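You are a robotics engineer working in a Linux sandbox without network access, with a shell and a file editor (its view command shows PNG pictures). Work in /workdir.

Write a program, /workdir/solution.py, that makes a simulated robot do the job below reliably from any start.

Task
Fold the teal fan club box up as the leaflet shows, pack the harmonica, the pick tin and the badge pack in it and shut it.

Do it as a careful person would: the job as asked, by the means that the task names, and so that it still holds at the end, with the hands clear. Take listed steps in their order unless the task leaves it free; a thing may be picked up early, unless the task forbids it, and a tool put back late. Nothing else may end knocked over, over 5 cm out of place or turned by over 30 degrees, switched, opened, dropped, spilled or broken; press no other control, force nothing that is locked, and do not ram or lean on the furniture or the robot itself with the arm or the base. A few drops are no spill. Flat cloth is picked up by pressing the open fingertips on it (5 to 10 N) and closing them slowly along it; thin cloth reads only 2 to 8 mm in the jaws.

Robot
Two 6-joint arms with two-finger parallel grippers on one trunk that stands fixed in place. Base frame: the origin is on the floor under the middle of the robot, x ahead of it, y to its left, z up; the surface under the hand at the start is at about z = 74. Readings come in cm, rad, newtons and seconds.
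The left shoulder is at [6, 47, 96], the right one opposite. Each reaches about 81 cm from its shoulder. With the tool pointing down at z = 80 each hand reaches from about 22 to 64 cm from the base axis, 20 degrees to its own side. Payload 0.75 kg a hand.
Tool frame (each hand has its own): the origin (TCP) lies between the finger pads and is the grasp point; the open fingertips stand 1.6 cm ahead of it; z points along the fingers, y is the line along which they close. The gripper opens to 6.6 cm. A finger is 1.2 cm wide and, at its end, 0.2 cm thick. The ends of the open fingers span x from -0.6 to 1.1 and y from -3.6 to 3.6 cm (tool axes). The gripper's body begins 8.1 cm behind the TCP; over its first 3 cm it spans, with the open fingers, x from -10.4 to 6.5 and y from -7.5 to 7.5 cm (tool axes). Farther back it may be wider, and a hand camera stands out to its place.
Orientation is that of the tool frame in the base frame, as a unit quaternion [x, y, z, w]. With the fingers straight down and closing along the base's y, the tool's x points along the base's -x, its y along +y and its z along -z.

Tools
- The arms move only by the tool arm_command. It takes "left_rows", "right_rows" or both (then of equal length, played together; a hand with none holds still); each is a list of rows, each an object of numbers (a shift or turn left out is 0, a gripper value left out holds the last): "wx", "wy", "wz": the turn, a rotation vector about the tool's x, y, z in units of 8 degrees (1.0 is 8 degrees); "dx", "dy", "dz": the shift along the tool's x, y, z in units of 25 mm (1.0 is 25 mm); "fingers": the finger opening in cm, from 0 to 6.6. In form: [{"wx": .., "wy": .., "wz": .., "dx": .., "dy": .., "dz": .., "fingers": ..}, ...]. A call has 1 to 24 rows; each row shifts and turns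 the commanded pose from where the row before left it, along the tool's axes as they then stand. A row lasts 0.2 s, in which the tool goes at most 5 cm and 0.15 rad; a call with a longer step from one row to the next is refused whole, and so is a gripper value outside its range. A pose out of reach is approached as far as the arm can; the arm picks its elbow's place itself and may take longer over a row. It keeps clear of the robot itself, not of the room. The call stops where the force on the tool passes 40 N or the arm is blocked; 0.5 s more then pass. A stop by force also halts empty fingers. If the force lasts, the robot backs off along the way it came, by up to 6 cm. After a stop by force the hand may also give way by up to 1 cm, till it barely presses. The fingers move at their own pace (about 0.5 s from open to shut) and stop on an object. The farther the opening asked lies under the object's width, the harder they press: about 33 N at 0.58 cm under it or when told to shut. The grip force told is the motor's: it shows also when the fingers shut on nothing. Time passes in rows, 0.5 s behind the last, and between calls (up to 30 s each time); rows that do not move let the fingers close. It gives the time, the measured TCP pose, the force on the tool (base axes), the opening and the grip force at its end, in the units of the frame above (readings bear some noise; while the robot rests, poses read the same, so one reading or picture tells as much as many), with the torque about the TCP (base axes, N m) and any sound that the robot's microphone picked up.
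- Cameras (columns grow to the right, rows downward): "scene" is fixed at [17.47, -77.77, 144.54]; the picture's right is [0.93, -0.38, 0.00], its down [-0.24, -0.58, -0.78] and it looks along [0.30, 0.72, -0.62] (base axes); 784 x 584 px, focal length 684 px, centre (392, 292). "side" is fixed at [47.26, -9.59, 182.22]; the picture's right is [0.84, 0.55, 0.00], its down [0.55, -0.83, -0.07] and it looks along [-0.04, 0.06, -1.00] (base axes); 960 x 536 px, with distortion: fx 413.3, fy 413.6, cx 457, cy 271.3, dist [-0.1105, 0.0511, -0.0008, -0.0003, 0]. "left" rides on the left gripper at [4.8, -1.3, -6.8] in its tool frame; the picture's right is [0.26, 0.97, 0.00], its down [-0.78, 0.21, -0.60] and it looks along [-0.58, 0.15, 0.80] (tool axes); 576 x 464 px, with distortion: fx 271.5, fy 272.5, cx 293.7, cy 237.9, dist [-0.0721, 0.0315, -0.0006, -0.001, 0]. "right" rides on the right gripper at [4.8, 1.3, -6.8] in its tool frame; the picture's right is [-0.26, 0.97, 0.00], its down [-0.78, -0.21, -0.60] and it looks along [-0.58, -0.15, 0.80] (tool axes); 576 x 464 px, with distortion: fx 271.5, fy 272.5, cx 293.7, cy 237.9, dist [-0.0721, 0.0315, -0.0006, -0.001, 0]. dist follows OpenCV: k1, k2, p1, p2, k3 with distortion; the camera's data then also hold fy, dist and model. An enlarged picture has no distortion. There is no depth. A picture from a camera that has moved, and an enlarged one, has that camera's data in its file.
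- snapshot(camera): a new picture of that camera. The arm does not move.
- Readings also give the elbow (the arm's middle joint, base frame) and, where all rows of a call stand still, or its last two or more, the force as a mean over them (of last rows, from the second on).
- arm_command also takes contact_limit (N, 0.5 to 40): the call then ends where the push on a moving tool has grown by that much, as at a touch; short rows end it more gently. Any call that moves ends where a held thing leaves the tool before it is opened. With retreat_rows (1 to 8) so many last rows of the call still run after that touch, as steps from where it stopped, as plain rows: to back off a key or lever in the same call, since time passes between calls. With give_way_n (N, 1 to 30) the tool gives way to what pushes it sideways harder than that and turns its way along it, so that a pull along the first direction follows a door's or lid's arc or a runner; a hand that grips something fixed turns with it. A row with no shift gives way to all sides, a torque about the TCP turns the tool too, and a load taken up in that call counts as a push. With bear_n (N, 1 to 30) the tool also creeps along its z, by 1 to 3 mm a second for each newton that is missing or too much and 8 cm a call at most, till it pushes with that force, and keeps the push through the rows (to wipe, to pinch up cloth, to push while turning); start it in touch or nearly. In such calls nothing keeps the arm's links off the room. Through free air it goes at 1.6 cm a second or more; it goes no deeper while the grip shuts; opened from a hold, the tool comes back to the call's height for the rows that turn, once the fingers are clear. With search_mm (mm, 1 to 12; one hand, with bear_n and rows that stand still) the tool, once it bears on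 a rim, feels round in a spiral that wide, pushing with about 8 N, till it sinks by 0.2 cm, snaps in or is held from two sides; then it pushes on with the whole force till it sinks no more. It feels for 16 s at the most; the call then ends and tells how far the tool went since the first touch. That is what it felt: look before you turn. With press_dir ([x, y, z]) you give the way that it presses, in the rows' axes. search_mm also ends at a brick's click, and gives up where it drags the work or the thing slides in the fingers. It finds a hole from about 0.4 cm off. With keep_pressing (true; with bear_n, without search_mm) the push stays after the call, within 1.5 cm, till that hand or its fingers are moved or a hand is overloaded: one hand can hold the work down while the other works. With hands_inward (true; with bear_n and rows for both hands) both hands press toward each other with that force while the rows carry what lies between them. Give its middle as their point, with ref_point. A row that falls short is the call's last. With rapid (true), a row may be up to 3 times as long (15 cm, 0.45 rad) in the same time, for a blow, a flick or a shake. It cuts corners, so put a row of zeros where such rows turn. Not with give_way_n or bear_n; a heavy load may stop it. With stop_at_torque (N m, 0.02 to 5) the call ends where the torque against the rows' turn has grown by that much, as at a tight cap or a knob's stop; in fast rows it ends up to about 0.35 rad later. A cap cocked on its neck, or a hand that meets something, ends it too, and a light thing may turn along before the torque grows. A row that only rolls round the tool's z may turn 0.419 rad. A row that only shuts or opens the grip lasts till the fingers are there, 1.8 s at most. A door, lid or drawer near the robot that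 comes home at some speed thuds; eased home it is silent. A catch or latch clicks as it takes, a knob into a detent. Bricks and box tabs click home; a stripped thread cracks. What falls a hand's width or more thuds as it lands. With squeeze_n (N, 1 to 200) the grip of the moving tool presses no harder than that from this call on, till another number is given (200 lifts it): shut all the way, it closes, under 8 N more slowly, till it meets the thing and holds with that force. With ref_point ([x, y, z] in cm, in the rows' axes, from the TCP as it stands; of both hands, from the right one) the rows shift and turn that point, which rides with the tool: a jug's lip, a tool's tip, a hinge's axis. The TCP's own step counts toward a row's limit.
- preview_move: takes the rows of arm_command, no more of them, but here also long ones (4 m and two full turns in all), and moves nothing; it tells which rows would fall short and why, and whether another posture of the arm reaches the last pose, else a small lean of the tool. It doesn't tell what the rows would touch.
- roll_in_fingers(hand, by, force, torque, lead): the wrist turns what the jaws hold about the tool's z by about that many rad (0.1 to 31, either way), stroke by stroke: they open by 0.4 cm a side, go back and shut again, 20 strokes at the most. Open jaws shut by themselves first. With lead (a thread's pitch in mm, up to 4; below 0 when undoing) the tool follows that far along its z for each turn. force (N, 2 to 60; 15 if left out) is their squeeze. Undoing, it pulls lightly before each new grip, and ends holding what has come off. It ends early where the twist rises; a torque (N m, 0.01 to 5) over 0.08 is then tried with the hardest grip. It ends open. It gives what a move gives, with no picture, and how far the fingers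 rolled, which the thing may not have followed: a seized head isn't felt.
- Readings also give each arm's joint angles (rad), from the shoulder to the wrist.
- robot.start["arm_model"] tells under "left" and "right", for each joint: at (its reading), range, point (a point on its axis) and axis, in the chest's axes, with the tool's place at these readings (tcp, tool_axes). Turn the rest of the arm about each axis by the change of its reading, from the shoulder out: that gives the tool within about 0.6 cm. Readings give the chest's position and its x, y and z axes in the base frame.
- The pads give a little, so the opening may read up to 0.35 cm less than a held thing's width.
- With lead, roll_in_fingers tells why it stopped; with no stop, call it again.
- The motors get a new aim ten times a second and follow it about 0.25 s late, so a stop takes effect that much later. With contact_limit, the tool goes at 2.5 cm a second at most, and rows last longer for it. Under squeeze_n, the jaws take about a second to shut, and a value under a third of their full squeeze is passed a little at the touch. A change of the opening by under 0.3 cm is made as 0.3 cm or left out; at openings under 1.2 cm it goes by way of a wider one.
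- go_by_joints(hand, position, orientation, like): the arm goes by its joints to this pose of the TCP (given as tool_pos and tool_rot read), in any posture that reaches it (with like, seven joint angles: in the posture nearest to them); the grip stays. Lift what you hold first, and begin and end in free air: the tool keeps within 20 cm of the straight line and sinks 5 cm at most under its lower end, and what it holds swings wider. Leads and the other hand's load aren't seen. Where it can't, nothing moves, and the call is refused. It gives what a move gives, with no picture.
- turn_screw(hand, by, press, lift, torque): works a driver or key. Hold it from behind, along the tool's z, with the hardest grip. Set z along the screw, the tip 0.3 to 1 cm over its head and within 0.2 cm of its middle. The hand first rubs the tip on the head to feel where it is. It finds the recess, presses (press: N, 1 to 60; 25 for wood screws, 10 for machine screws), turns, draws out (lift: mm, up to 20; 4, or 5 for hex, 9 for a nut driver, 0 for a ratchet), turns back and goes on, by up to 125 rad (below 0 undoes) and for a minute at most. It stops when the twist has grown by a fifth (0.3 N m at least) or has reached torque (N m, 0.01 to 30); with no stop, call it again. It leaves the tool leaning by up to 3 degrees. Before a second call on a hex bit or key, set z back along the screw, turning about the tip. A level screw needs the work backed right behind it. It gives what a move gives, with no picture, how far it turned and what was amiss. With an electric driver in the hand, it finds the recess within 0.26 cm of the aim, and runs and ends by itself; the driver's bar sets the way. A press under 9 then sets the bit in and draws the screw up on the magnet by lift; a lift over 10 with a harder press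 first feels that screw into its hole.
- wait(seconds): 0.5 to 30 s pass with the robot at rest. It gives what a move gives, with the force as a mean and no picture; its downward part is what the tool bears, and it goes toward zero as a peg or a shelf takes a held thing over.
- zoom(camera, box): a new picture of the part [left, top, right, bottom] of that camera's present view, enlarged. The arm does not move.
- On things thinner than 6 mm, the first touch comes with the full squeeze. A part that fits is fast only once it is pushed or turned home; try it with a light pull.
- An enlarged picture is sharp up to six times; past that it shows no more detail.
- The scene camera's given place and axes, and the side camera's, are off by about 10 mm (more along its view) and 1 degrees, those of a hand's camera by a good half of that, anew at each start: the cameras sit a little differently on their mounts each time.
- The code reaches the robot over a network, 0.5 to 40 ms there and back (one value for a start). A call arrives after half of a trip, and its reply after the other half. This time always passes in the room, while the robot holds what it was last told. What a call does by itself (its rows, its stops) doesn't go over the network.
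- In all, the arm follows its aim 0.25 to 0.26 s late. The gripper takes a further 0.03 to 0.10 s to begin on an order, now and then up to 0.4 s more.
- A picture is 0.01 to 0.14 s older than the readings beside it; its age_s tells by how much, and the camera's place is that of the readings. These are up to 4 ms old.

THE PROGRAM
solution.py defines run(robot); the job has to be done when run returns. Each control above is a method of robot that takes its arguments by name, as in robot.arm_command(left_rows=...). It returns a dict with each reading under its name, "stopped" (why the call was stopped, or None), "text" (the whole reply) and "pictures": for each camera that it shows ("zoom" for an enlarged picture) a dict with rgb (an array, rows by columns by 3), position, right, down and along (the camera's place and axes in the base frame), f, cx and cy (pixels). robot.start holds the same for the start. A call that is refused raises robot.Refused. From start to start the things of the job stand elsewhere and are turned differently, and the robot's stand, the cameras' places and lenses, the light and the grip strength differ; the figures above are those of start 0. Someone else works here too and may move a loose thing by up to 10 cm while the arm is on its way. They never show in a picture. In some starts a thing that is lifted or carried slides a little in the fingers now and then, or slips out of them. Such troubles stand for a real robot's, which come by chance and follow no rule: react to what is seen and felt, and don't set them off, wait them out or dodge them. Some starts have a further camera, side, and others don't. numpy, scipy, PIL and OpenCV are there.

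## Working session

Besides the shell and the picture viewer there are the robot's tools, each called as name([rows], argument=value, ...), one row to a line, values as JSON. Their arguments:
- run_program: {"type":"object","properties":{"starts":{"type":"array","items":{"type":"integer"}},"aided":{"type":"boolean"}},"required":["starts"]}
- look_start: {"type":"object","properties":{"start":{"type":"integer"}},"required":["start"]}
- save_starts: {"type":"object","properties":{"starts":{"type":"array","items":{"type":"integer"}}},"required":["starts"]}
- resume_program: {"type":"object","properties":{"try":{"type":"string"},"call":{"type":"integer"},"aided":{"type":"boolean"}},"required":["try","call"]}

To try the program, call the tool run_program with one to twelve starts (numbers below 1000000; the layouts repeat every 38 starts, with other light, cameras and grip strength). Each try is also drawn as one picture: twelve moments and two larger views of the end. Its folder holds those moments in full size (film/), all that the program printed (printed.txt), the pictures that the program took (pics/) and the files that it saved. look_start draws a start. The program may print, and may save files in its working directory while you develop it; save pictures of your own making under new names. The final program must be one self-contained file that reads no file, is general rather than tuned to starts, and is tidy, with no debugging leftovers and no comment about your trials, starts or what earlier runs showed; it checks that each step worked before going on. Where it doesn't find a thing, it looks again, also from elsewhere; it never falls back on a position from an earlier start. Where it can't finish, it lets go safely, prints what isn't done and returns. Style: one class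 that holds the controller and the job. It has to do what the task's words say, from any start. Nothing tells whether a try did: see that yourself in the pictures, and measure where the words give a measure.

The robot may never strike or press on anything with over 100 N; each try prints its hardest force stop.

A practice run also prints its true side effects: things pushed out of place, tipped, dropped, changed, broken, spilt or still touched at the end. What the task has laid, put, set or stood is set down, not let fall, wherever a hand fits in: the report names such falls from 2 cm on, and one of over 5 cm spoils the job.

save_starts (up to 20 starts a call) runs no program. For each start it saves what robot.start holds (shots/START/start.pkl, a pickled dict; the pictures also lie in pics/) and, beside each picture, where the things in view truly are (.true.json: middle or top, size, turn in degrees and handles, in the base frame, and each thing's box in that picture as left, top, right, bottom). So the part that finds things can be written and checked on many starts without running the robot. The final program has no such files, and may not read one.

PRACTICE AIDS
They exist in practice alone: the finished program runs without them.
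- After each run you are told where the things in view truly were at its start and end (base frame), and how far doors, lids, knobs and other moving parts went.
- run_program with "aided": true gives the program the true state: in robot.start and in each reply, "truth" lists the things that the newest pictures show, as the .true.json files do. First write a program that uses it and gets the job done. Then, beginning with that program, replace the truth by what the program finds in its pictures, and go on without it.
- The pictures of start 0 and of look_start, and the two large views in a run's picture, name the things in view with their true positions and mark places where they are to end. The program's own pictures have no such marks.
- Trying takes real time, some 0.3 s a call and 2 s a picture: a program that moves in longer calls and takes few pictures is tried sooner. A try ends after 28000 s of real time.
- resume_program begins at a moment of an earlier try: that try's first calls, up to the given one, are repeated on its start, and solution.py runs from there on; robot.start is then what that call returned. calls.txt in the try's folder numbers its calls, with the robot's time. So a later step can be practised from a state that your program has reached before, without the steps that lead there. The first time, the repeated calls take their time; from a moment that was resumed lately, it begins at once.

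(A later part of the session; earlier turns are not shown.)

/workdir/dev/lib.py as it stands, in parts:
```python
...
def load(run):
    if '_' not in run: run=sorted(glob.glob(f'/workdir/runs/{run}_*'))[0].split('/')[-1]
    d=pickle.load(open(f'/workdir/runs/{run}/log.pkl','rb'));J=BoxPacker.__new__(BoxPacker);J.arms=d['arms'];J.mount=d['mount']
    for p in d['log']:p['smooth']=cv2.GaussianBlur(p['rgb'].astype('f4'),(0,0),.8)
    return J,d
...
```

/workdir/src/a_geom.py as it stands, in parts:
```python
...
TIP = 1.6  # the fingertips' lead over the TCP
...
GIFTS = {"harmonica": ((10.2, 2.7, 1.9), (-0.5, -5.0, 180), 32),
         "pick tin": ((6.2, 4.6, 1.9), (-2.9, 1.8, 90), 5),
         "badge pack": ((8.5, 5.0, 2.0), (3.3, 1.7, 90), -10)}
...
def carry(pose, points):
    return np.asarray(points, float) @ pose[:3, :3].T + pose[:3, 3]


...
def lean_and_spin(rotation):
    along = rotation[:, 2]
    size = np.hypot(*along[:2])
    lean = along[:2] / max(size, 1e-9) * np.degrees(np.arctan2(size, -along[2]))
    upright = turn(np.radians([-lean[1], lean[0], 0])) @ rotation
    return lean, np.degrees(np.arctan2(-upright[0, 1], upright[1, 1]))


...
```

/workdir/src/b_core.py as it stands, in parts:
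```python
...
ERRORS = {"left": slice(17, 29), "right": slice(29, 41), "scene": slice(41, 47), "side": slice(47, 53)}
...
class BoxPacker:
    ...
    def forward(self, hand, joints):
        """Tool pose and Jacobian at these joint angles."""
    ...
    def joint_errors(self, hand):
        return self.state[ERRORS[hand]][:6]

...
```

```bash
cd /workdir; sed -n 400,800p src/c_job.py
```

```text
        self.grip("left", 0, 6, squeeze_n=14)
        self.note("pinched", "left")
        self.move("left", [self.jaw(*on_arc(front), 36, 0, 0) for front in range(10, 61, 10)], 0.8, rest=1)
        self.note("lifted", "left")
        arc = [self.jaw(*(8.66, 0) + 4.0 * polar(angle), 36, OPEN, 1) for angle in range(15, 106, 10)]
        self.grip("left", 3, 1)
        self.move("left", [self.jaw(v, w, 36, OPEN, 1) for v, w in ((17.5, 4), (17, 1.4), (14.5, 0.8))], 1.2, OPEN)
        self.move("left", arc, 1.0, rest=1)
        self.note("up", "left")
        self.move("left", arc[:1:-1] + [self.jaw(*(8.66, 0) + 16 * polar(42), 36, OPEN, 1)], 1.5)
        self.lift_off("right", 4)
        self.expect("front", 45, 12)
        self.expect("inner", 32, 10)
        self.expect("top", 2, 2)
        for side in SIDES:
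            self.expect(side, self.fold(side) - 4, 6)
            self.expect(side + " front ear", 82, 4)
        seen = self.measure("left", ["front", "inner"], [((-3, 19), 0, (15, -25)), ((3, 19), 90, (10, -25))])
        self.note("raised", "left")
        self.est()
        if not seen or self.fold("front") < 30:
            raise Hitch("the front wall does not stay up")

    def roll_inner_wall(self):
        """Roll the inner wall over the ears with one left fingertip, while the other stays behind the front wall."""
        def spot(front, top, inner):
            return carry(self.panel("inner", {"front": front, "top": top, "inner": inner}), (0, 18.2, -HALF))[1:]

        def jaw(tip, lean, opening, aside=0):
            return self.place((-3.9, *tip), *lean_and_spin(rot(X, -lean) @ attitude((aside, 0), 0)), (0.25, -opening / 2, TIP))

        self.hold_down("right", (0, -5), (0, 25), -90)
        first = spot(*(self.fold(name) for name in ("front", "top", "inner")))
        self.hop("left", jaw(first + (3, 3), 42, 5.3), 5.3)
        self.look("left")
        self.est()
        self.move("left", [jaw(first + (1.5, 0), 42, 5.3)], 1.0, rest=1)
        self.settle("left", 0.15)
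        for angles in ((60, 2, 35), (80, 3, 38), (87, 5, 46), (89, 10, 65), (90, 11, 85), (90, 11, 100), (90, 11, 116),
                       (90, 22, 120), (90, 35, 120), (90, 47, 121), (90, 56, 121)):
            tip = spot(*angles)
            span = (9.2, 1.4) - tip
            lean, opening = np.clip(np.degrees(np.arctan2(-span[1], span[0])), 0, 42), min(5.3, np.linalg.norm(span))
            self.move("left", [jaw(tip, lean, opening)], 0.6, opening, 2, 3 * (sum(angles) > 180), squeeze_n=200, may_stop=True)
            self.note(f"roll {angles}", "left", angles[1:] in ((5, 46), (11, 100), (35, 120)))
        self.move("left", [jaw((7.75, 1.5), 0, 1.2)], 0.6, 1.2, 2, may_stop=True)
        self.move("left", [jaw((7.75, 1.5), 0, 1.2, 20)], 0.6, 1.2, 2, may_stop=True)
        self.note("pinched", "left")
        self.expect_front(52, 122, 2)
        self.loosen_box(0.2, 0.6)
        self.lift_off("right", 9)

    def expect_front(self, top, inner, spread):
        for name, angle in (("front", 89.5), ("top", top), ("inner", inner), ("near", 88.5), ("far", 88.5),
                            ("near front ear", 89.6), ("far front ear", 89.6)):
            self.expect(name, angle, spread)

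    def press_ridge(self, u, v, lean, presses):
        """Bear down on the top of the front wall with the shut right fingers."""
        def at(w):
            return self.place((u, v, w), lean, -90)

        self.move("right", [at(7)], 1.5, 0, 1)
        self.move("right", [at(6.2)], 1.5, rest=1)
        self.settle("right")
        for press in presses:
            self.move("right", [at(5.05)], 0.5, rest=2, press=press, may_stop=True)
            self.note(f"press {press}")
            if self.tip("right")[2] < 4.6:
                break

    def lock_front(self):
        """Roll the inner wall in, hold it against the ears, and press its tabs into their slots."""
        self.bring(35, -10)
        for side in SIDES:
            self.straighten(side)
        self.checkpoint("straight")
        self.roll_inner_wall()
        self.checkpoint("rolled")
        self.clicks = 0
        for v, squeeze in ((8.15, 6), (8.15, 10), (7.9, 14), (8.4, 10), (8.15, 20)):
            self.move("right", [self.place((6, 0, 8), (-28, 30), -90)], fingers=OPEN, rest=1)
            self.look("right")
            self.grip("left", 0, 4, squeeze_n=squeeze)
            self.press_ridge(5.8, v, (-28, 30), (3, 12, 19))
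            self.draw_back("right", 2)
            if self.clicks:
                break
        self.move("right", [self.place((6, 0, 8), (-28, 30), -90)], 1.5)
        self.park("right")
        self.grip("left", 5)
        self.draw_back("left")
        self.park("left")
        self.note("locked")
        if not self.clicks:
            raise Hitch("the tabs did not click into their slots")
        self.expect_front(80, 99.5, 0.5)
        self.loosen_box(0.6, 1.5)

    def seat_front(self):
        self.inspect("right", (0, 4), -90, (0, 12), 10)
        self.press_ridge(0, 8.05, (0, 12), (3, 14, 22))
        self.dwell()
        self.lift_off("right")
        self.note("seated")
        self.expect_front(92, 87.5, 0.5)
        self.loosen_box(0.4, 1)

    def raise_back(self):
        """Take the flap by its faces and swing the lid and the back wall up with it."""
        def at(back):
            flap = np.interp(back, (0, 50, 88), (first, 66, 30))
            return self.on_panel("flap", {"back": back, "lid": back / 11, "flap": flap}, (-2, -31.8), 0)

        self.bring(35, -10)
        self.park("right")
        self.hold_down("left", (0, 0), (5, -20), 0)
        first = self.fold("flap")
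        self.hop("right", at(0) @ frame(origin=-5 * Z), 4.5)
        self.look("right")
        first = self.fold("flap")
        self.move("right", [at(0)], 1.5, rest=1)
        self.settle("right")
        self.grip("right", 0, 6, squeeze_n=14)
        self.move("right", [at(back) for back in np.linspace(0, 88, 13)[1:]], 1.2, rest=1)
        self.dwell()
        self.note("lifted")
        self.move("right", [at(back) for back in np.linspace(88, 50, 5)[1:]], 1.5, rest=1)
        self.grip("right", 5)
        self.draw_back("right", 6)
        self.expect("back", 33, 7)
        self.expect("lid", 15, 7)
        self.expect("flap", first - 3, 3)
        for side in SIDES:
            self.expect(side + " back ear", self.fold(side + " back ear"), 3)
        self.lift_off("left", 10)
        self.park("right")
        seen = self.measure("left", ["back", "lid"], [((0, 2), 90, (0, -25), 12), ((-4, 2), 60, (10, -30), 14)])
        self.note("back", "left")
        self.est()
        if not seen or self.fold("back") + self.fold("lid") < 25:
            raise Hitch("the lid does not stay up")

    def shut(self):
        """Swing the lid over with the right hand, tuck the flap in with the left, and press the lid home."""
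        def on_lid(back, lid, reach=9.0):
            lean = np.interp(back + lid, (50, 110, 160), (30, 20, 15))
            return self.touching(self.panel("lid", {"back": back, "lid": lid}), (0, -13.66 - reach), 1.8, (0, lean), -90)

        def tip(v, w):
            return self.place((0, v, w), (0, -42), 0)

        self.hop("left", tip(11, 10), OPEN)
        self.look("left")
        self.move("left", [tip(8.3, 8)], 1.5, 0)
        self.bear_on("left", tip(8.3, 5.3), 10)
        self.note("ridge", "left")
        back, lid = self.fold("back"), self.fold("lid")
        self.hop("right", frame(origin=-2.5 * self.box()[:3, 1]) @ on_lid(back, lid, 14.3), OPEN)
        for pose in ((back, lid, 14.3), (max(back, 50), max(lid, 20), 14.3), (65, max(lid, 25), 14.3),
                     (80, max(lid, 28), 14), (88, max(lid, 31), 11), (90, max(lid, 40))):
            self.move("right", [on_lid(*pose)], 1.2, rest=1)
        self.note("lid 40")
        self.move("left", [tip(8.6, 6), tip(10.5, 5.6), tip(9.2, 3)], 1.0)
        self.move("right", [on_lid(90, lid) for lid in (47, 54, 62, 70)], 0.6, rest=1)
        self.note("lid 70")
        self.move("left", [tip(12, 4), tip(12, 7.5), tip(9, 7.5), tip(6.8, 7.2)], 0.8, rest=1)
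        self.note("tucked", "left")
        self.move("right", [on_lid(90, 75), on_lid(90, 80)], 0.4, rest=1)
        self.note("lid 80")
        self.move("left", [tip(12, 7)], 1.0)
        self.move("right", [on_lid(90, 90)], 0.5, rest=1, press=6)
        self.dwell()
        self.lift_off("right", 8)
        self.lift_off("left", 6)
        self.note("shut")
        self.park("left")
        for name, angle, spread in (("back", 90, 2), ("lid", 89, 2), ("flap", 90, 0.5), ("near wing", 90, 0.5), ("far wing", 90, 0.5)):
            self.expect(name, angle, spread)
        self.loosen_box(1, 2)
        self.inspect("right", (0, -2), -90, (0, 10), 14)
        self.est()
        if self.fold("lid") < 84:
            raise Hitch("the lid does not stay shut")

    # ------------------------------------------------------------ the gifts

    def spot_gift(self, name, picture, near=None):
        """Fit a gift to a picture of the left camera, anywhere on the table or within 3 cm of a place."""
        pose, wood = self.camera(picture), self.wood[picture["camera"]]
        if near is None:
            evidence = np.maximum(0, gift_evidence(name, from_above(picture, pose, TABLE + 2.2), wood))
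            yaws, top = np.arange(0, 180, 10), gift_corners(name, np.zeros(4))[None, :4]
            scores = np.array([silhouette_score(evidence, top, Z, yaw) for yaw in yaws])
            best, row, column = np.unravel_index(scores.argmax(), scores.shape)
            near = *MAP_XY[row, column], TABLE + BOARD / 2, yaws[best]
        evidence = gift_evidence(name, picture["smooth"], wood)

        def shown(place):
            return covered(evidence, project(picture, pose, gift_corners(name, place)))

        place = np.array(near, float)
        sight = place[:3] - pose[:3, 3]
        steps = np.array([(1, 0, 0, 0), (0, 1, 0, 0), (*sight / sight[2], 0), (0, 0, 0, 12)])
        for size in (1, 1, 1, 0.5, 0.5, 0.25, 0.25, 0.25, 0.12, 0.12, 0.06):
            for step in steps * size:
                choices = [choice for choice in (place, place + step, place - step) if -0.3 < choice[2] - TABLE < BOARD + 0.3]
                place = max(choices, key=lambda choice: shown(choice).sum())
        corners = gift_corners(name, place)
        own, around = shown(place), covered(evidence, project(picture, pose, 1.5 * corners - 0.5 * corners.mean(0)))
        whole = in_view(picture, project(picture, pose, corners)).sum() >= 6
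        if whole and (own > 0).mean() > 0.5 and (around > 0).sum() < 1.3 * (own > 0).sum():
            return place
        return None

    def find_gift(self, name):
        """Look for a gift from above, from one place after another."""
        last = [self.gifts[name][:2] - (6, 0)] if name in self.gifts else []
        for x, y in last + [(36, 22), (42, 12), (42, 34), (30, 8), (30, 36), (32, -2), (50, 22)]:
            for spin in (0, -60):
                pose = frame(attitude((-12, -10 * (y < 5)), spin), (np.clip(x, 30, 48), np.clip(y, -2, 42), 98))
                if self.reaches("left", pose):
                    self.hop("left", pose, OPEN)
                    place = self.spot_gift(name, self.snap("left"))
                    if place is not None:
                        return place
        raise Hitch(f"the {name} was not found")

    def gift_grasp(self, name, place, tilt):
        """The left hand's pose on a gift that rests at place on one of its long edges, tilted by tilt."""
        rise = GIFTS[name][0][1] / 2 * abs(polar(tilt)[1])
        return (frame(rot(Z, place[3]) @ rot(X, tilt), place[:3] + rise * Z) @ frame(rot(Y, 16) @ DOWN, 0.55 * Z)
                @ frame(origin=(-0.25, 0, -TIP)))

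    def choose_grasp(self, name, place):
        """The way round (added to its yaw) and the least tilt with which the left hand reaches a gift."""
        def stretch(turned):
            wrist = carry(self.gift_grasp(name, place + (0, 0, 0, turned), 0), (0, 0, -20))
            return abs(np.linalg.norm(wrist - self.arms["left"]["points"][1]) - 40)

        for tilt in (0, 8, -8, 16, -16, 24, -24, 32, -32):
            for turned in sorted((0, 180), key=stretch):
                grasp = self.gift_grasp(name, place + (0, 0, 0, turned), tilt)
                if all(self.reaches("left", frame(origin=height * Z) @ grasp) for height in (0, 8)):
                    return turned, tilt
        raise Hitch(f"the {name} is out of reach")

    def holds(self, name):
        return self.squeeze("left") > 3 and abs(self.width("left") - GIFTS[name][0][1]) < 0.7

    def fetch(self, name):
        """Take a gift across its width with the left hand and lift it over the height of the walls."""
        place = self.gifts[name] = self.find_gift(name)
        turned, tilt = self.choose_grasp(name, place)
        place = place + (0, 0, 0, turned)
        for height in (8, 5):
            self.hop("left", frame(origin=height * Z) @ self.gift_grasp(name, place, tilt), OPEN)
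            place = self.spot_gift(name, self.snap("left"), place)
            self.note(f"{name} at {place}", "left")
            if place is None:
                raise Hitch(f"the {name} is not where it was")
        place[2] = np.clip(place[2], TABLE, TABLE + BOARD)
        grasp = self.gift_grasp(name, place, tilt)
        self.move("left", [frame(origin=2.5 * Z) @ grasp], 1.5, min(OPEN, GIFTS[name][0][1] + 2.4), 1)
        self.settle("left", 0.15)
        self.move("left", [grasp], 0.8, rest=1)
        if abs(self.lag("left")[2]) > 0.8:
            raise Hitch(f"the fingers did not get down beside the {name}")
        self.settle("left", 0.25)
        self.grip("left", 0, 6, squeeze_n=22)
        self.note("gripped", "left")
        if not self.holds(name):
            raise Hitch(f"the {name} was not gripped")
        self.fetched_at = grasp
        self.move("left", [frame(origin=(TABLE + 7 - place[2]) * Z) @ grasp], 1.2)

    def packed(self, name, place):
        u, v, _ = carry(inverse(self.box()), gift_corners(name, place)).T
        return abs(u).max() < 7.4 and -8.2 < v.min() and v.max() < 7

    def view_floor(self):
        return self.inspect("left", (-2, 5), 90, (5, -12), 14)

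    def pack(self, name):
        """Carry a gift into its place in the box and see that it lies there."""
        def slot():
            u, v, yaw = GIFTS[name][1]
            return np.array([*carry(self.box(), (u, v, HALF)), self.state[2] + yaw])

        def above(height):
            return frame(origin=height * Z) @ self.gift_grasp(name, slot(), GIFTS[name][2])

        self.bring(35, -10)
        self.park("right")
        if name not in self.gifts or not self.packed(name, self.gifts[name]):
            self.fetch(name)
            self.move("left", [above(6.7)], 2.0, rest=1)
            self.look("scene")
            self.move("left", [above(6.0)], rest=1)
            self.settle("left", 0.15)
            self.note("over", "left")
            if not self.holds(name):
                raise Hitch(f"the {name} slipped out of the fingers")
            self.move("left", [above(0)], 0.8, rest=1, may_stop=True)
            self.note("down", "left")
            self.fetched_at, self.gifts[name] = None, slot()
            self.grip("left", GIFTS[name][0][1] + 0.8, 4)
            self.draw_back("left", 8)
            self.loosen_box(0.3, 1)
        picture = self.view_floor()
        place = self.spot_gift(name, picture, self.gifts.pop(name))
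        place = self.spot_gift(name, picture) if place is None else place
        self.note(f"{name} lies at {place}", "left")
        if place is not None:
            self.gifts[name] = place
        if place is None or not self.packed(name, place):
            raise Hitch(f"the {name} does not lie in the box")

    # ------------------------------------------------------------ the job

    def withdraw(self):
        """Let go safely and take both hands clear."""
        if self.fetched_at is not None and self.squeeze("left") > 3 and self.width("left") > 1.5:
            pose, self.fetched_at = self.fetched_at, None
            self.hop("left", pose)
        self.fetched_at = None
        for hand in HANDS:
            if self.tool(hand)[2, 3] < TABLE + 24:
                self.grip(hand, min(OPEN, max(4.5, self.width(hand) + 1)))
                self.draw_back(hand, 7)
            self.synchronise(hand)
        for hand in HANDS:
            self.park(hand)

    def recover(self, creases):
        """Withdraw, find the box again and measure anew the folds that were being worked on."""
        self.withdraw()
        for name in creases:
            self.expect(name, self.fold(name), 20)
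        view = frame(attitude((-10, 0), 0), (np.clip(self.state[0] - 6, 30, 40), np.clip(self.state[1], -30, -8), 103))
        self.move("right", [view], fingers=OPEN, rest=2)
        pictures = [self.snap(name) for name in self.fixed_cameras + ["right"]]
        self.locate_box(pictures, self.state[2] + np.arange(-45, 46, 3))
        for picture in pictures:
            self.track(picture)
        self.inspect("right", (-3, -2), -90, (0, 12), 16)
        self.note("recovered")
        self.est()

    def plan(self):
        """The steps: what each is called, what does it, its arguments, and the creases that it works on."""
        yield "see the blank", self.study_right, (), []
        for side in ("far", "near"):
            yield f"fold up the {side} side", self.raise_side, (side,), [side]
        yield "see the box with the left hand", self.study_left, (), []
        yield "crease the inner wall", self.crease_inner_wall, (), ["inner"]
        for end in ("back", "front"):
            yield f"fold in the {end} ears", self.fold_ears, (end,), [f"{side} {end} ear" for side in SIDES]
        yield "raise the front wall", self.raise_front, (), ["front", "inner"]
        yield "lock the front wall", self.lock_front, (), ["front", "inner"]
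        yield "press the front wall home", self.seat_front, (), []
        yield "fold the flap", self.crease_flap, (), ["flap"]
        for side in ("far", "near"):
            yield f"fold the {side} wing", self.raise_wing, (side,), [side + " wing"]
        yield "raise the back wall", self.raise_back, (), ["back", "lid"]
        for name in GIFTS:
            yield f"pack the {name}", self.pack, (name,), []
        yield "shut the lid", self.shut, (), ["back", "lid"]

    def attempt(self, title, step, arguments, creases):
        for tries in range(4):
            try:
                if tries:
                    self.recover(creases)
                return step(*arguments)
            except (Hitch, self.robot.Refused) as hitch:
                print(f"{title}: {hitch}")
                self.note("hitch")
        raise Trouble

    def run(self):
        steps = list(self.plan())
        try:
            self.find_blank()
            while steps:
                self.attempt(*steps[0])
                steps.pop(0)
        except (Trouble, self.robot.Refused):
            print("Not done:", "; ".join(step[0] for step in steps))
        try:
            self.withdraw()
        except (Trouble, self.robot.Refused) as trouble:
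            print("The hands could not be parked:", trouble)
```

```bash
cd /workdir; cat dev/full.py dev/harness.py dev/build.py dev/show.py dev/lib.py; ls runs | tail -5; ls runs/062_start0 | head -20; ls runs/062_start0/pics | tail -60 | tr '\n' ' '; nproc
```

```text
VERBOSE=range(8,99)
def experiment(j): steps(j)

import pickle, base64, zlib, traceback, time
np.set_printoptions(precision=2, suppress=True, linewidth=220)
SHORT = {'right side':'near','left side':'far','right front ear':'near front ear','left front ear':'far front ear','right back ear':'near back ear','left back ear':'far back ear','front wall':'front','wall top':'top','inner wall':'inner','back wall':'back','lid':'lid','lid flap':'flap','right lid wing':'near wing','left lid wing':'far wing'}
class Proxy:
    def __init__(s, robot, n0=0):
        s.r, s.start, s.Refused, s.n, s.truth, s.fresh = robot, robot.start, robot.Refused, n0, {}, {}
        s.take(robot.start)
    def take(s, r):
        if 'truth' in r:
            s.fresh = {}
            for o in r['truth']:
                n = o['name'].replace('teal fan club box', '').strip() or 'box'
                s.truth[SHORT.get(n, n)] = s.fresh[SHORT.get(n, n)] = o
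    def __getattr__(s, name):
        def f(**k):
            s.n += 1
            r = getattr(s.r, name)(**k); s.take(r)
            if r.get('stopped'): print('   STOPPED call', s.n, r['stopped'])
            for l in r['text'].split('\n'):
                if any(w in l.lower() for w in ('sound', 'click', 'thud', 'hear', 'short', 'crack')): print('   NOTE call', s.n, l[:200])
            return r
        return f
class Dev(BoxPacker):
    def __init__(s, robot, saved=None):
        s.log, s.moves = [], []
        if saved:
            s.__dict__.update(min(pickle.loads(zlib.decompress(base64.b64decode(saved))), key=lambda d: abs(d['reading']['time']-robot.start['time'])+np.abs(np.subtract(d['reading']['right_tool_pos'], robot.start['right_tool_pos'])).sum()*(not globals().get('MOCK')))); s.robot = Proxy(robot, s.n0)
            s.__dict__.setdefault('holding', dict.fromkeys(HANDS)); s.__dict__.setdefault('shown', 0)
            if 'slack' not in s.__dict__: s.slack={h:np.zeros(6) for h in HANDS}; s.learnt={h:np.zeros((2,6)) for h in HANDS}
        else:
            BoxPacker.__init__(s, Proxy(robot))
    def checkpoint(s, name):
        s.n0 = s.robot.n
        d = {k: v for k, v in s.__dict__.items() if k not in ('robot', 'log', 'moves')}
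        d['reading'] = {k: v for k, v in s.reading.items() if k not in ('pictures', 'truth')}
        pickle.dump(d, open(f'ck_{name}.pkl', 'wb')); print('== checkpoint', name, 'call', s.n0, 't', s.reading['time'])
    def play(s, rows, **o):
        ok = BoxPacker.play(s, rows, **o)
        for h in rows: s.moves.append((s.robot.n, h, s.aim[h].copy(), s.slack[h].copy(), s.read_joints(h), s.read_pose(h), s.command[h].copy(), s.reading[h+'_ft_force']+s.reading[h+'_ft_torque']))
        return ok
    def snap(s, name):
        p = BoxPacker.snap(s, name); p['call'] = s.robot.n
        s.log.append(dict({k: v for k, v in p.items() if k != 'smooth'}, state=s.state.copy(), cover=s.cover.copy(), truth=dict(s.robot.fresh), reading={k: v for k, v in s.reading.items() if k not in ('pictures', 'truth', 'text')}))
        return p
    def track(s, p, *a, **k):
        n = BoxPacker.track(s, p, *a, **k)
        if s.log and s.log[-1].get('call') == p.get('call'): s.log[-1].update(after=s.state.copy(), n=n)
        return n
    def tr(s, tag=''):
        t = s.robot.fresh; b = t.get('box')
        print('  ', tag, 'call', s.robot.n, 'true', b and (b['centre'], wrap(b['yaw']+180), b['tilt']), {k: round(t[k]['now']) for k in CREASES if k in t and abs(t[k]['now']) >= .5}, 'est', s.state[BOX])
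    def cheat(s):
        for k in CREASES:
            if k in s.robot.fresh: s.state[3+CREASES.index(k)] = s.robot.fresh[k]['now']
    def say(s, hand, tag='', point=(0, 0, TIP)):
        T = s.tool(hand); A = s.forward(hand, s.aim[hand]+s.joint_errors(hand))[0]; I = inverse(s.box())
        print('  ', tag, hand, 'aim', carry(I@A, point), 'is', carry(I@T, point), 'F', np.array(s.reading[hand+'_ft_force'])@s.box()[:3,:3], 'w', s.reading[hand+'_grip_width'], s.reading[hand+'_grasp_force'])
    def peek(s, tag, hand='right', part=(0.25, 0, TIP), cam='scene'):
        s.snap(cam); t = s.robot.fresh; b = t.get('box'); T = s.tool(hand); A = s.forward(hand, s.aim[hand]+s.joint_errors(hand))[0]; I = inverse(s.box())
        print(' ', tag, s.robot.n, b and (*b['centre'], wrap(b['yaw']+180), b['tilt']), {k: round(t[k]['now'],1) for k in CREASES if k in t and abs(t[k]['now']) >= .7}, 'aim', carry(I@A, part), 'is', carry(I@T, part), 'F', (np.array(s.reading[hand+'_ft_force'])@s.box()[:3,:3]).round(0), 'w', s.reading[hand+'_grip_width'], s.reading[hand+'_grasp_force'])
    def dump(s):
        pickle.dump(dict(log=s.log, moves=s.moves, arms=s.arms, mount=s.mount), open('log.pkl', 'wb'))
def run(robot):
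    j = Dev(robot, SAVED)
    try: experiment(j)
    except Exception: print(traceback.format_exc())
    j.dump(); print('\n' * 3000)
def note(s, tag, hand='right', do=True):
    fresh = s.log and s.log[-1]['call'] == s.robot.n
    if not do or not (fresh or getattr(s, 'step', 0) in VERBOSE or tag in ('hitch', 'end', 'locked', 'seated', 'shut')): return
    if s.robot.truth:
        if not fresh: s.snap(getattr(s, 'notecam', 'scene'))
        t = s.robot.fresh; b = t.get('box')
    else: t = {}; b = None
    A = s.forward(hand, s.aim[hand]+s.joint_errors(hand))[0]; I = inverse(s.box())
    print(' ', tag, s.robot.n, b and (*b['centre'], wrap(b['yaw']+180), b['tilt']), changed(s, t), 'aim', carry(I@A, (.25,0,TIP)), 'is', s.tip(hand), 'F', (np.array(s.reading[hand+'_ft_force'])@s.box()[:3,:3]).round(0), 'w', s.width(hand), s.squeeze(hand))
def changed(s, t):
    last = s.__dict__.setdefault('last', {}); out = {}
    for k in CREASES:
        if k in t and abs(t[k]['now']-last.get(k, 0)) >= 1.5: out[k] = last[k] = round(t[k]['now'], 1)
    for k in GIFTS:
        if k in t and np.abs(np.subtract(t[k]['centre'], last.get(k, 0))).max() > .25: last[k] = t[k]['centre']; out[k] = (*t[k]['centre'], t[k]['yaw'], t[k]['tilt'])
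    return out
Dev.note = note
def est(s):
    t = s.robot.truth
    print('   est', s.state[BOX].round(1), {k: (round(s.fold(k)), round(s.doubt(k))) for k in CREASES if k in t and (abs(s.fold(k)-t[k]['now']) > 3 or s.doubt(k) > 4)})
Dev.est = est
VERBOSE = ()
def steps(j, a=None, b=99):
    if a is None: a = getattr(j, 'step', -1) + 1
    P = list(j.plan())
    if a == 0: j.find_blank()
    for k in range(a, min(b, len(P))):
        print('##', k, P[k][0]); j.step = k; j.attempt(*P[k]); j.checkpoint(f's{k+1}')
    if b >= len(P): j.withdraw(); j.note('end'); print('FINAL', {k: round(j.robot.truth[k]['now']) for k in CREASES if k in j.robot.truth})
import sys,glob,base64,zlib,pickle,re
# build.py exp.py [RUN_START:step ...]  |  build.py final
src=''.join(open(f).read() for f in sorted(glob.glob('/workdir/src/*.py'))).rstrip()+'\n'
if sys.argv[1]!='final':
    cks=[]
    for a in sys.argv[2:]:
        r,k=a.split(':');r=r.replace('_','_start');d=pickle.load(open(f'/workdir/runs/{r}/ck_{"s"*k.isdigit()}{k}.pkl','rb'))
        d.setdefault('step',int(k)-1 if k.isdigit() else 7);cks.append(d);print(r,'call',d['n0'])
    saved=base64.b64encode(zlib.compress(pickle.dumps(cks))).decode() if cks else None
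    src+=open('/workdir/dev/harness.py').read()+f'SAVED={saved!r}\n'+open(sys.argv[1]).read()
else:
    src=re.sub(r'^ *self\.(note|est|checkpoint)\(.*\n','',src,flags=re.M)+'\n\ndef run(robot):\n    BoxPacker(robot).run()\n'
compile(src,'s','exec');open('/workdir/solution.py','w').write(src)
import sys;sys.path.insert(0,'/workdir/dev')
from lib import *
# show.py RUN calls... : logged pictures (scene ones cropped round the box), suffix d draws the estimate
J,d=load(sys.argv[1]);ims=[]
for a in sys.argv[2:]:
    p=min(d['log'],key=lambda p:abs(p['call']-int(a.rstrip('d'))))
    im=draw(J,p,p.get('after',p['state'])) if a.endswith('d') else (255*(p['rgb'][...,::-1]/255.)**.7).astype('u1')
    if p['camera'] in('scene','side'):
        c=project(p,J.camera(p,p['state']),carry(J.box(p['state']),[[0,0,4]]))[0];h=100 if p['camera']=='scene' else 70
        im=cv2.warpAffine(im,np.array([[232/h,0,288-232/h*c[0]],[0,232/h,232-232/h*c[1]]]),(576,464),flags=cv2.INTER_CUBIC)
    im=cv2.resize(im,(576,464));cv2.putText(im,f"{p['call']} {p['camera']}",(4,16),0,.6,(0,255,255),1);ims.append(im)
n=2 if len(ims)<5 else 3
while len(ims)%n:ims.append(ims[0]*0)
W=np.vstack([np.hstack(ims[i:i+n]) for i in range(0,len(ims),n)])
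cv2.imwrite('/tmp/a.png',W if n==2 else cv2.resize(W,None,fx=.8,fy=.8,interpolation=cv2.INTER_AREA))
import pickle,json,types,time,sys,glob
exec(''.join(open(f).read() for f in sorted(glob.glob('/workdir/src/*.py'))))
np.set_printoptions(precision=2,suppress=True,linewidth=220)
def load(run):
    if '_' not in run: run=sorted(glob.glob(f'/workdir/runs/{run}_*'))[0].split('/')[-1]
    d=pickle.load(open(f'/workdir/runs/{run}/log.pkl','rb'));J=BoxPacker.__new__(BoxPacker);J.arms=d['arms'];J.mount=d['mount']
    for p in d['log']:p['smooth']=cv2.GaussianBlur(p['rgb'].astype('f4'),(0,0),.8)
    return J,d
def draw(J,pic,state,col=(0,0,255),im=None):
    if im is None: im=(255*(pic['rgb'][...,::-1]/255.)**.7).astype('u1').copy()
    F=J.frames(state);i,l,px,n=visible_edges(pic,J.camera(pic,state),F)
    for p in px:cv2.circle(im,tuple((p*16).round().astype(int)),14,col,-1,cv2.LINE_AA,4)
    return im
061_start0
061_start2
061_start3
061_start7
062_start0
calls.txt
ck_rolled.pkl
ck_s10.pkl
ck_s11.pkl
ck_s12.pkl
ck_s13.pkl
ck_s14.pkl
ck_s9.pkl
ck_straight.pkl
film
film.png
log.pkl
pics
printed.txt
solution.py
878_scene.json 878_scene.png 880_scene.json 880_scene.png 882_scene.json 882_scene.png 884_scene.json 884_scene.png 892_right.json 892_right.png 894_right.json 894_right.png 902_scene.json 902_scene.png 907_right.json 907_right.png 909_right.json 909_right.png 914_scene.json 914_scene.png 918_scene.json 918_scene.png 922_scene.json 922_scene.png 926_scene.json 926_scene.png 930_scene.json 930_scene.png 934_scene.json 934_scene.png 938_scene.json 938_scene.png 942_scene.json 942_scene.png 950_right.json 950_right.png 952_right.json 952_right.png 960_scene.json 960_scene.png 967_scene.json 967_scene.png 969_scene.json 969_scene.png 971_scene.json 971_scene.png 973_scene.json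 973_scene.png 975_scene.json 975_scene.png 983_right.json 983_right.png 985_right.json 985_right.png 990_scene.json 990_scene.png 995_right.json 995_right.png 998_left.json 998_left.png 2
```

```bash
cd /workdir; sed -n '973,1015p' runs/062_start0/calls.txt | cut -c1-260
```

```text
973 1411.1 s snapshot
974 1415.4 s arm_command
975 1415.4 s snapshot
976 1418.5 s arm_command
977 1418.5 s snapshot
978 1419.5 s arm_command
979 1419.5 s snapshot
980 1420.9 s arm_command
981 1422.4 s arm_command
982 1422.4 s snapshot
983 1424.2 s arm_command
984 1426.2 s arm_command
985 1426.9 s go_by_joints
986 1427.6 s go_by_joints
987 1429.7 s arm_command
988 1432.3 s arm_command
989 1432.3 s snapshot
990 1432.3 s snapshot
991 1432.3 s snapshot
992 1436.9 s arm_command
993 1436.9 s snapshot
994 1441.0 s arm_command
995 1443.1 s arm_command
996 1443.1 s snapshot
997 1446.2 s arm_command
998 1446.2 s snapshot
999 1447.2 s arm_command
1000 1447.2 s snapshot
1001 1448.3 s arm_command
1002 1449.2 s arm_command
1003 1450.8 s arm_command
1004 1451.7 s arm_command
1005 1452.6 s arm_command
1006 1453.5 s arm_command
1007 1454.4 s arm_command
1008 1457.5 s arm_command
1009 1457.5 s snapshot
1010 1459.3 s arm_command
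1011 1463.4 s arm_command
1012 1463.4 s snapshot
1013 1469.1 s arm_command
1014 1469.1 s snapshot
1015 1470.4 s arm_command
```

```bash
cd /workdir; python3 dev/show.py 062_start0 975 977 979 982 998 1000 1009 1012 1012d
```

```text
(no output)
```

View /tmp/a.png

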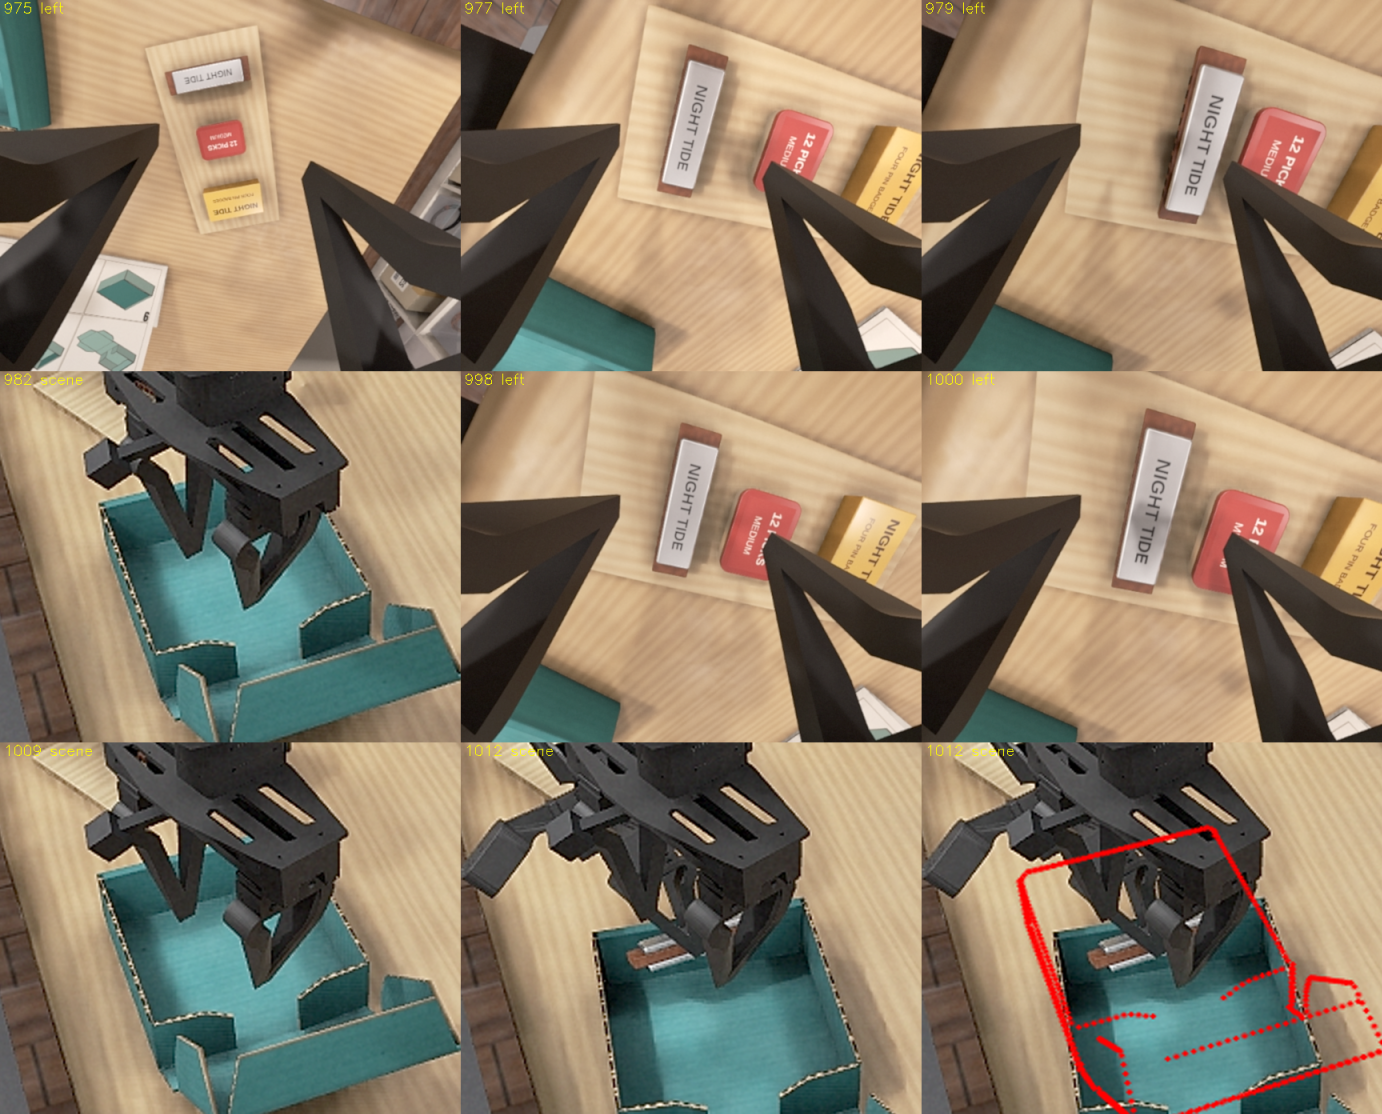

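```bash
cd /workdir; cat > /tmp/m.py <<'E'
import sys;sys.path.insert(0,'/workdir/dev')
from lib import *
J,d=load('062_start0')
p=[p for p in d['log'] if p['call']==1012][0];J.state=p['state']
for m in d['moves']:
    if 976<=m[0]<=1013 and m[1]=='left':
        n,h,aim,sl,q,T,C,F=m
        A=J.forward(h,aim+J.joint_errors(h))[0];R=J.forward(h,q+J.joint_errors(h))[0]
        print(n,'aim',carry(A,(.25,0,TIP)),'is',carry(R,(.25,0,TIP)),lean_and_spin(R[:3,:3]),np.round(F[:3]),np.degrees(q).round())
print(J.state[ERRORS['left']])
for p in d['log']:
    if p['call'] in (975,977,979,982,998,1009,1012): print(p['call'],{k:(v['centre'],v['yaw'],v['tilt']) for k,v in p['truth'].items() if k in GIFTS or k=='box'})
E
python3 /tmp/m.py; grep -v '^$' runs/062_start0/printed.txt | tail -5 | cut -c1-300; ls runs/062_start0/film
```

```text
976 aim [32.22 18.96 82.25] is [32.49 18.59 82.54] (array([-6.28, 14.2 ]), np.float64(-64.02344614519696)) [ 1. -0.  3.] [ 50.  28.  95.  -3.  70. -14.]
978 aim [32.28 19.03 79.31] is [32.75 18.62 79.47] (array([-6.14, 14.16]), np.float64(-64.48174419196367)) [ 0. -1.  3.] [ 49.  32.  96.  -3.  66. -14.]
980 aim [35.27 20.28 77.05] is [35.34 20.28 77.02] (array([-7.24, 14.36]), np.float64(-62.78315075072857)) [-4.  4.  3.] [ 45.  36.  94.  -4.  64. -16.]
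981 aim [35.27 20.28 74.55] is [36.02 19.88 76.54] (array([-5.85, 13.75]), np.float64(-60.92666163148677)) [-11.   7.  35.] [ 45.  37.  93.  -4.  63. -14.]
983 aim [35.27 20.28 74.55] is [36.01 19.67 76.74] (array([-5.6 , 13.57]), np.float64(-60.678343020418616)) [ 1. -1.  3.] [ 45.  36.  93.  -4.  63. -14.]
984 aim [36.73 18.05 83.48] is [37.14 17.59 85.54] (array([-3.98, 12.91]), np.float64(-59.08774630135885)) [ 1. -0. -3.] [ 46.  30.  84.  -4.  76. -12.]
987 aim [29.77 32.08 98.4 ] is [29.96 31.8  98.35] (array([ 0.21, -0.19]), np.float64(-20.281459759926566)) [ 4. -3.  1.] [ 32. -13. 115.   2.  75.  10.]
995 aim [29.42 18.96 96.49] is [29.46 19.03 96.27] (array([-12.11,   0.27]), np.float64(-0.08986928303712888)) [-4.  5. -1.] [45.  9. 95. 10. 83. 42.]
997 aim [35.32 20.31 82.25] is [35.34 20.4  82.12] (array([-7.24, 14.34]), np.float64(-62.90612515873748)) [-1.  0.  2.] [ 45.  30.  92.  -3.  71. -17.]
999 aim [35.06 20.2  79.37] is [35.2  20.2  79.37] (array([-7.19, 14.4 ]), np.float64(-63.21647211183916)) [ 1. -1.  2.] [ 45.  33.  93.  -4.  67. -17.]
1001 aim [35.04 20.21 77.05] is [35.22 20.21 77.13] (array([-7.11, 14.38]), np.float64(-62.98307279123395)) [ 2. -1.  2.] [ 45.  36.  94.  -4.  64. -16.]
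1002 aim [35.04 20.21 77.05] is [35.03 20.25 77.05] (array([-7.35, 14.24]), np.float64(-62.73600917261295)) [ 5. -5. -3.] [ 45.  36.  94.  -3.  64. -16.]
1003 aim [35.04 20.21 74.55] is [34.92 20.07 74.95] (array([-7.01, 13.96]), np.float64(-63.03097734582349)) [-3.  2. 14.] [ 46.  38.  94.  -4.  61. -16.]
1004 aim [35.04 20.21 74.55] is [34.98 20.03 74.95] (array([-7.31, 14.32]), np.float64(-63.10749417125013)) [-9.  7. 20.] [ 46.  38.  94.  -4.  61. -16.]
1005 aim [35.04 20.21 74.55] is [35.01 20.05 74.93] (array([-7.08, 14.21]), np.float64(-63.247748104923886)) [-3.  1. 25.] [ 46.  38.  94.  -4.  61. -16.]
1006 aim [35.04 20.21 74.55] is [35.02 20.03 74.92] (array([-7.04, 14.17]), np.float64(-63.24979579893217)) [-4.  2. 31.] [ 46.  38.  94.  -4.  61. -16.]
1007 aim [35.04 20.21 74.55] is [35.07 20.03 74.88] (array([-7.04, 13.95]), np.float64(-63.194044024999705)) [-5.  1. 37.] [ 45.  38.  94.  -4.  61. -16.]
1008 aim [35.04 20.21 74.55] is [35.22 19.87 74.85] (array([-6.8 , 13.34]), np.float64(-63.13545605973349)) [-5.  1. 34.] [ 45.  38.  94.  -3.  60. -16.]
1010 aim [35.04 20.21 81.55] is [35.25 20.55 81.06] (array([-8.1, 14.5]), np.float64(-62.02220515946013)) [ 0. -1. -5.] [ 45.  31.  93.  -3.  70. -17.]
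1011 aim [ 34.79 -14.64  82.18] is [ 34.22 -14.51  80.22] (array([ 16.66, -30.15]), np.float64(-174.97941112457107)) [-3.  8.  2.] [  67.   53.   58.   -4.   32. -106.]
1013 aim [35.26 20.37 74.94] is [35.26 20.37 74.94] (array([-7.71, 14.33]), np.float64(-62.399291039372)) [-3.  1.  4.] [ 45.  39.  94.  -3.  62. -16.]
[ 0.    0.    0.   -0.03  0.03  0.03  0.03  0.36  0.16  0.01 -0.    0.  ]
975 {'box': ([35.3, -10.0, 74.1], 180.0, 0), 'harmonica': ([32.6, 18.8, 75.8], -66.0, 0), 'pick tin': ([39.9, 22.1, 75.8], -66.0, 0), 'badge pack': ([48.6, 26.0, 75.9], -66.0, 0)}
977 {'box': ([35.3, -10.0, 74.1], 180.0, 0), 'harmonica': ([32.6, 18.8, 75.8], -66.0, 0), 'pick tin': ([39.9, 22.1, 75.8], -66.0, 0), 'badge pack': ([48.6, 26.0, 75.9], -66.0, 0)}
979 {'box': ([35.3, -10.0, 74.1], 180.0, 0), 'harmonica': ([35.4, 20.0, 75.8], -64.0, 0), 'pick tin': ([39.9, 22.1, 75.8], -66.0, 0), 'badge pack': ([48.6, 26.0, 75.9], -66.0, 0)}
982 {'box': ([35.3, -10.0, 74.1], 180.0, 0), 'harmonica': ([35.4, 19.9, 75.8], -64.0, 0), 'pick tin': ([40.5, 21.7, 75.8], -65.0, 1), 'badge pack': ([48.6, 26.0, 75.9], -66.0, 0)}
998 {'box': ([35.3, -10.0, 74.1], 180.0, 0), 'harmonica': ([35.4, 19.9, 75.8], -64.0, 0), 'pick tin': ([40.9, 21.9, 75.8], -65.0, 0), 'badge pack': ([48.6, 26.0, 75.9], -66.0, 0)}
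1009 {'box': ([35.3, -10.0, 74.1], 180.0, 0), 'harmonica': ([35.5, 19.9, 75.8], -64.0, 0), 'pick tin': ([41.1, 21.8, 75.8], -64.0, 0), 'badge pack': ([48.6, 26.0, 75.9], -66.0, 0)}
1012 {'box': ([34.9, -18.8, 74.1], 172.0, 0), 'harmonica': ([34.7, -14.4, 80.9], -179.0, 31), 'pick tin': ([41.1, 21.8, 75.8], -64.0, 0), 'badge pack': ([48.7, 26.0, 75.9], -66.0, 0)}
    print('##', k, P[k][0]); j.step = k; j.attempt(*P[k]); j.checkpoint(f's{k+1}')
                                         ~~~~~~~~~^^^^^^^
  File "solution.py", line 1627, in attempt
    raise Trouble
<run_path>.Trouble
00_0s.png
01_644s.png
02_959s.png
03_1063s.png
04_1186s.png
05_1227s.png
06_1263s.png
07_1317s.png
08_1395s.png
09_1463s.png
10_1502s.png
11_1542s.png
```

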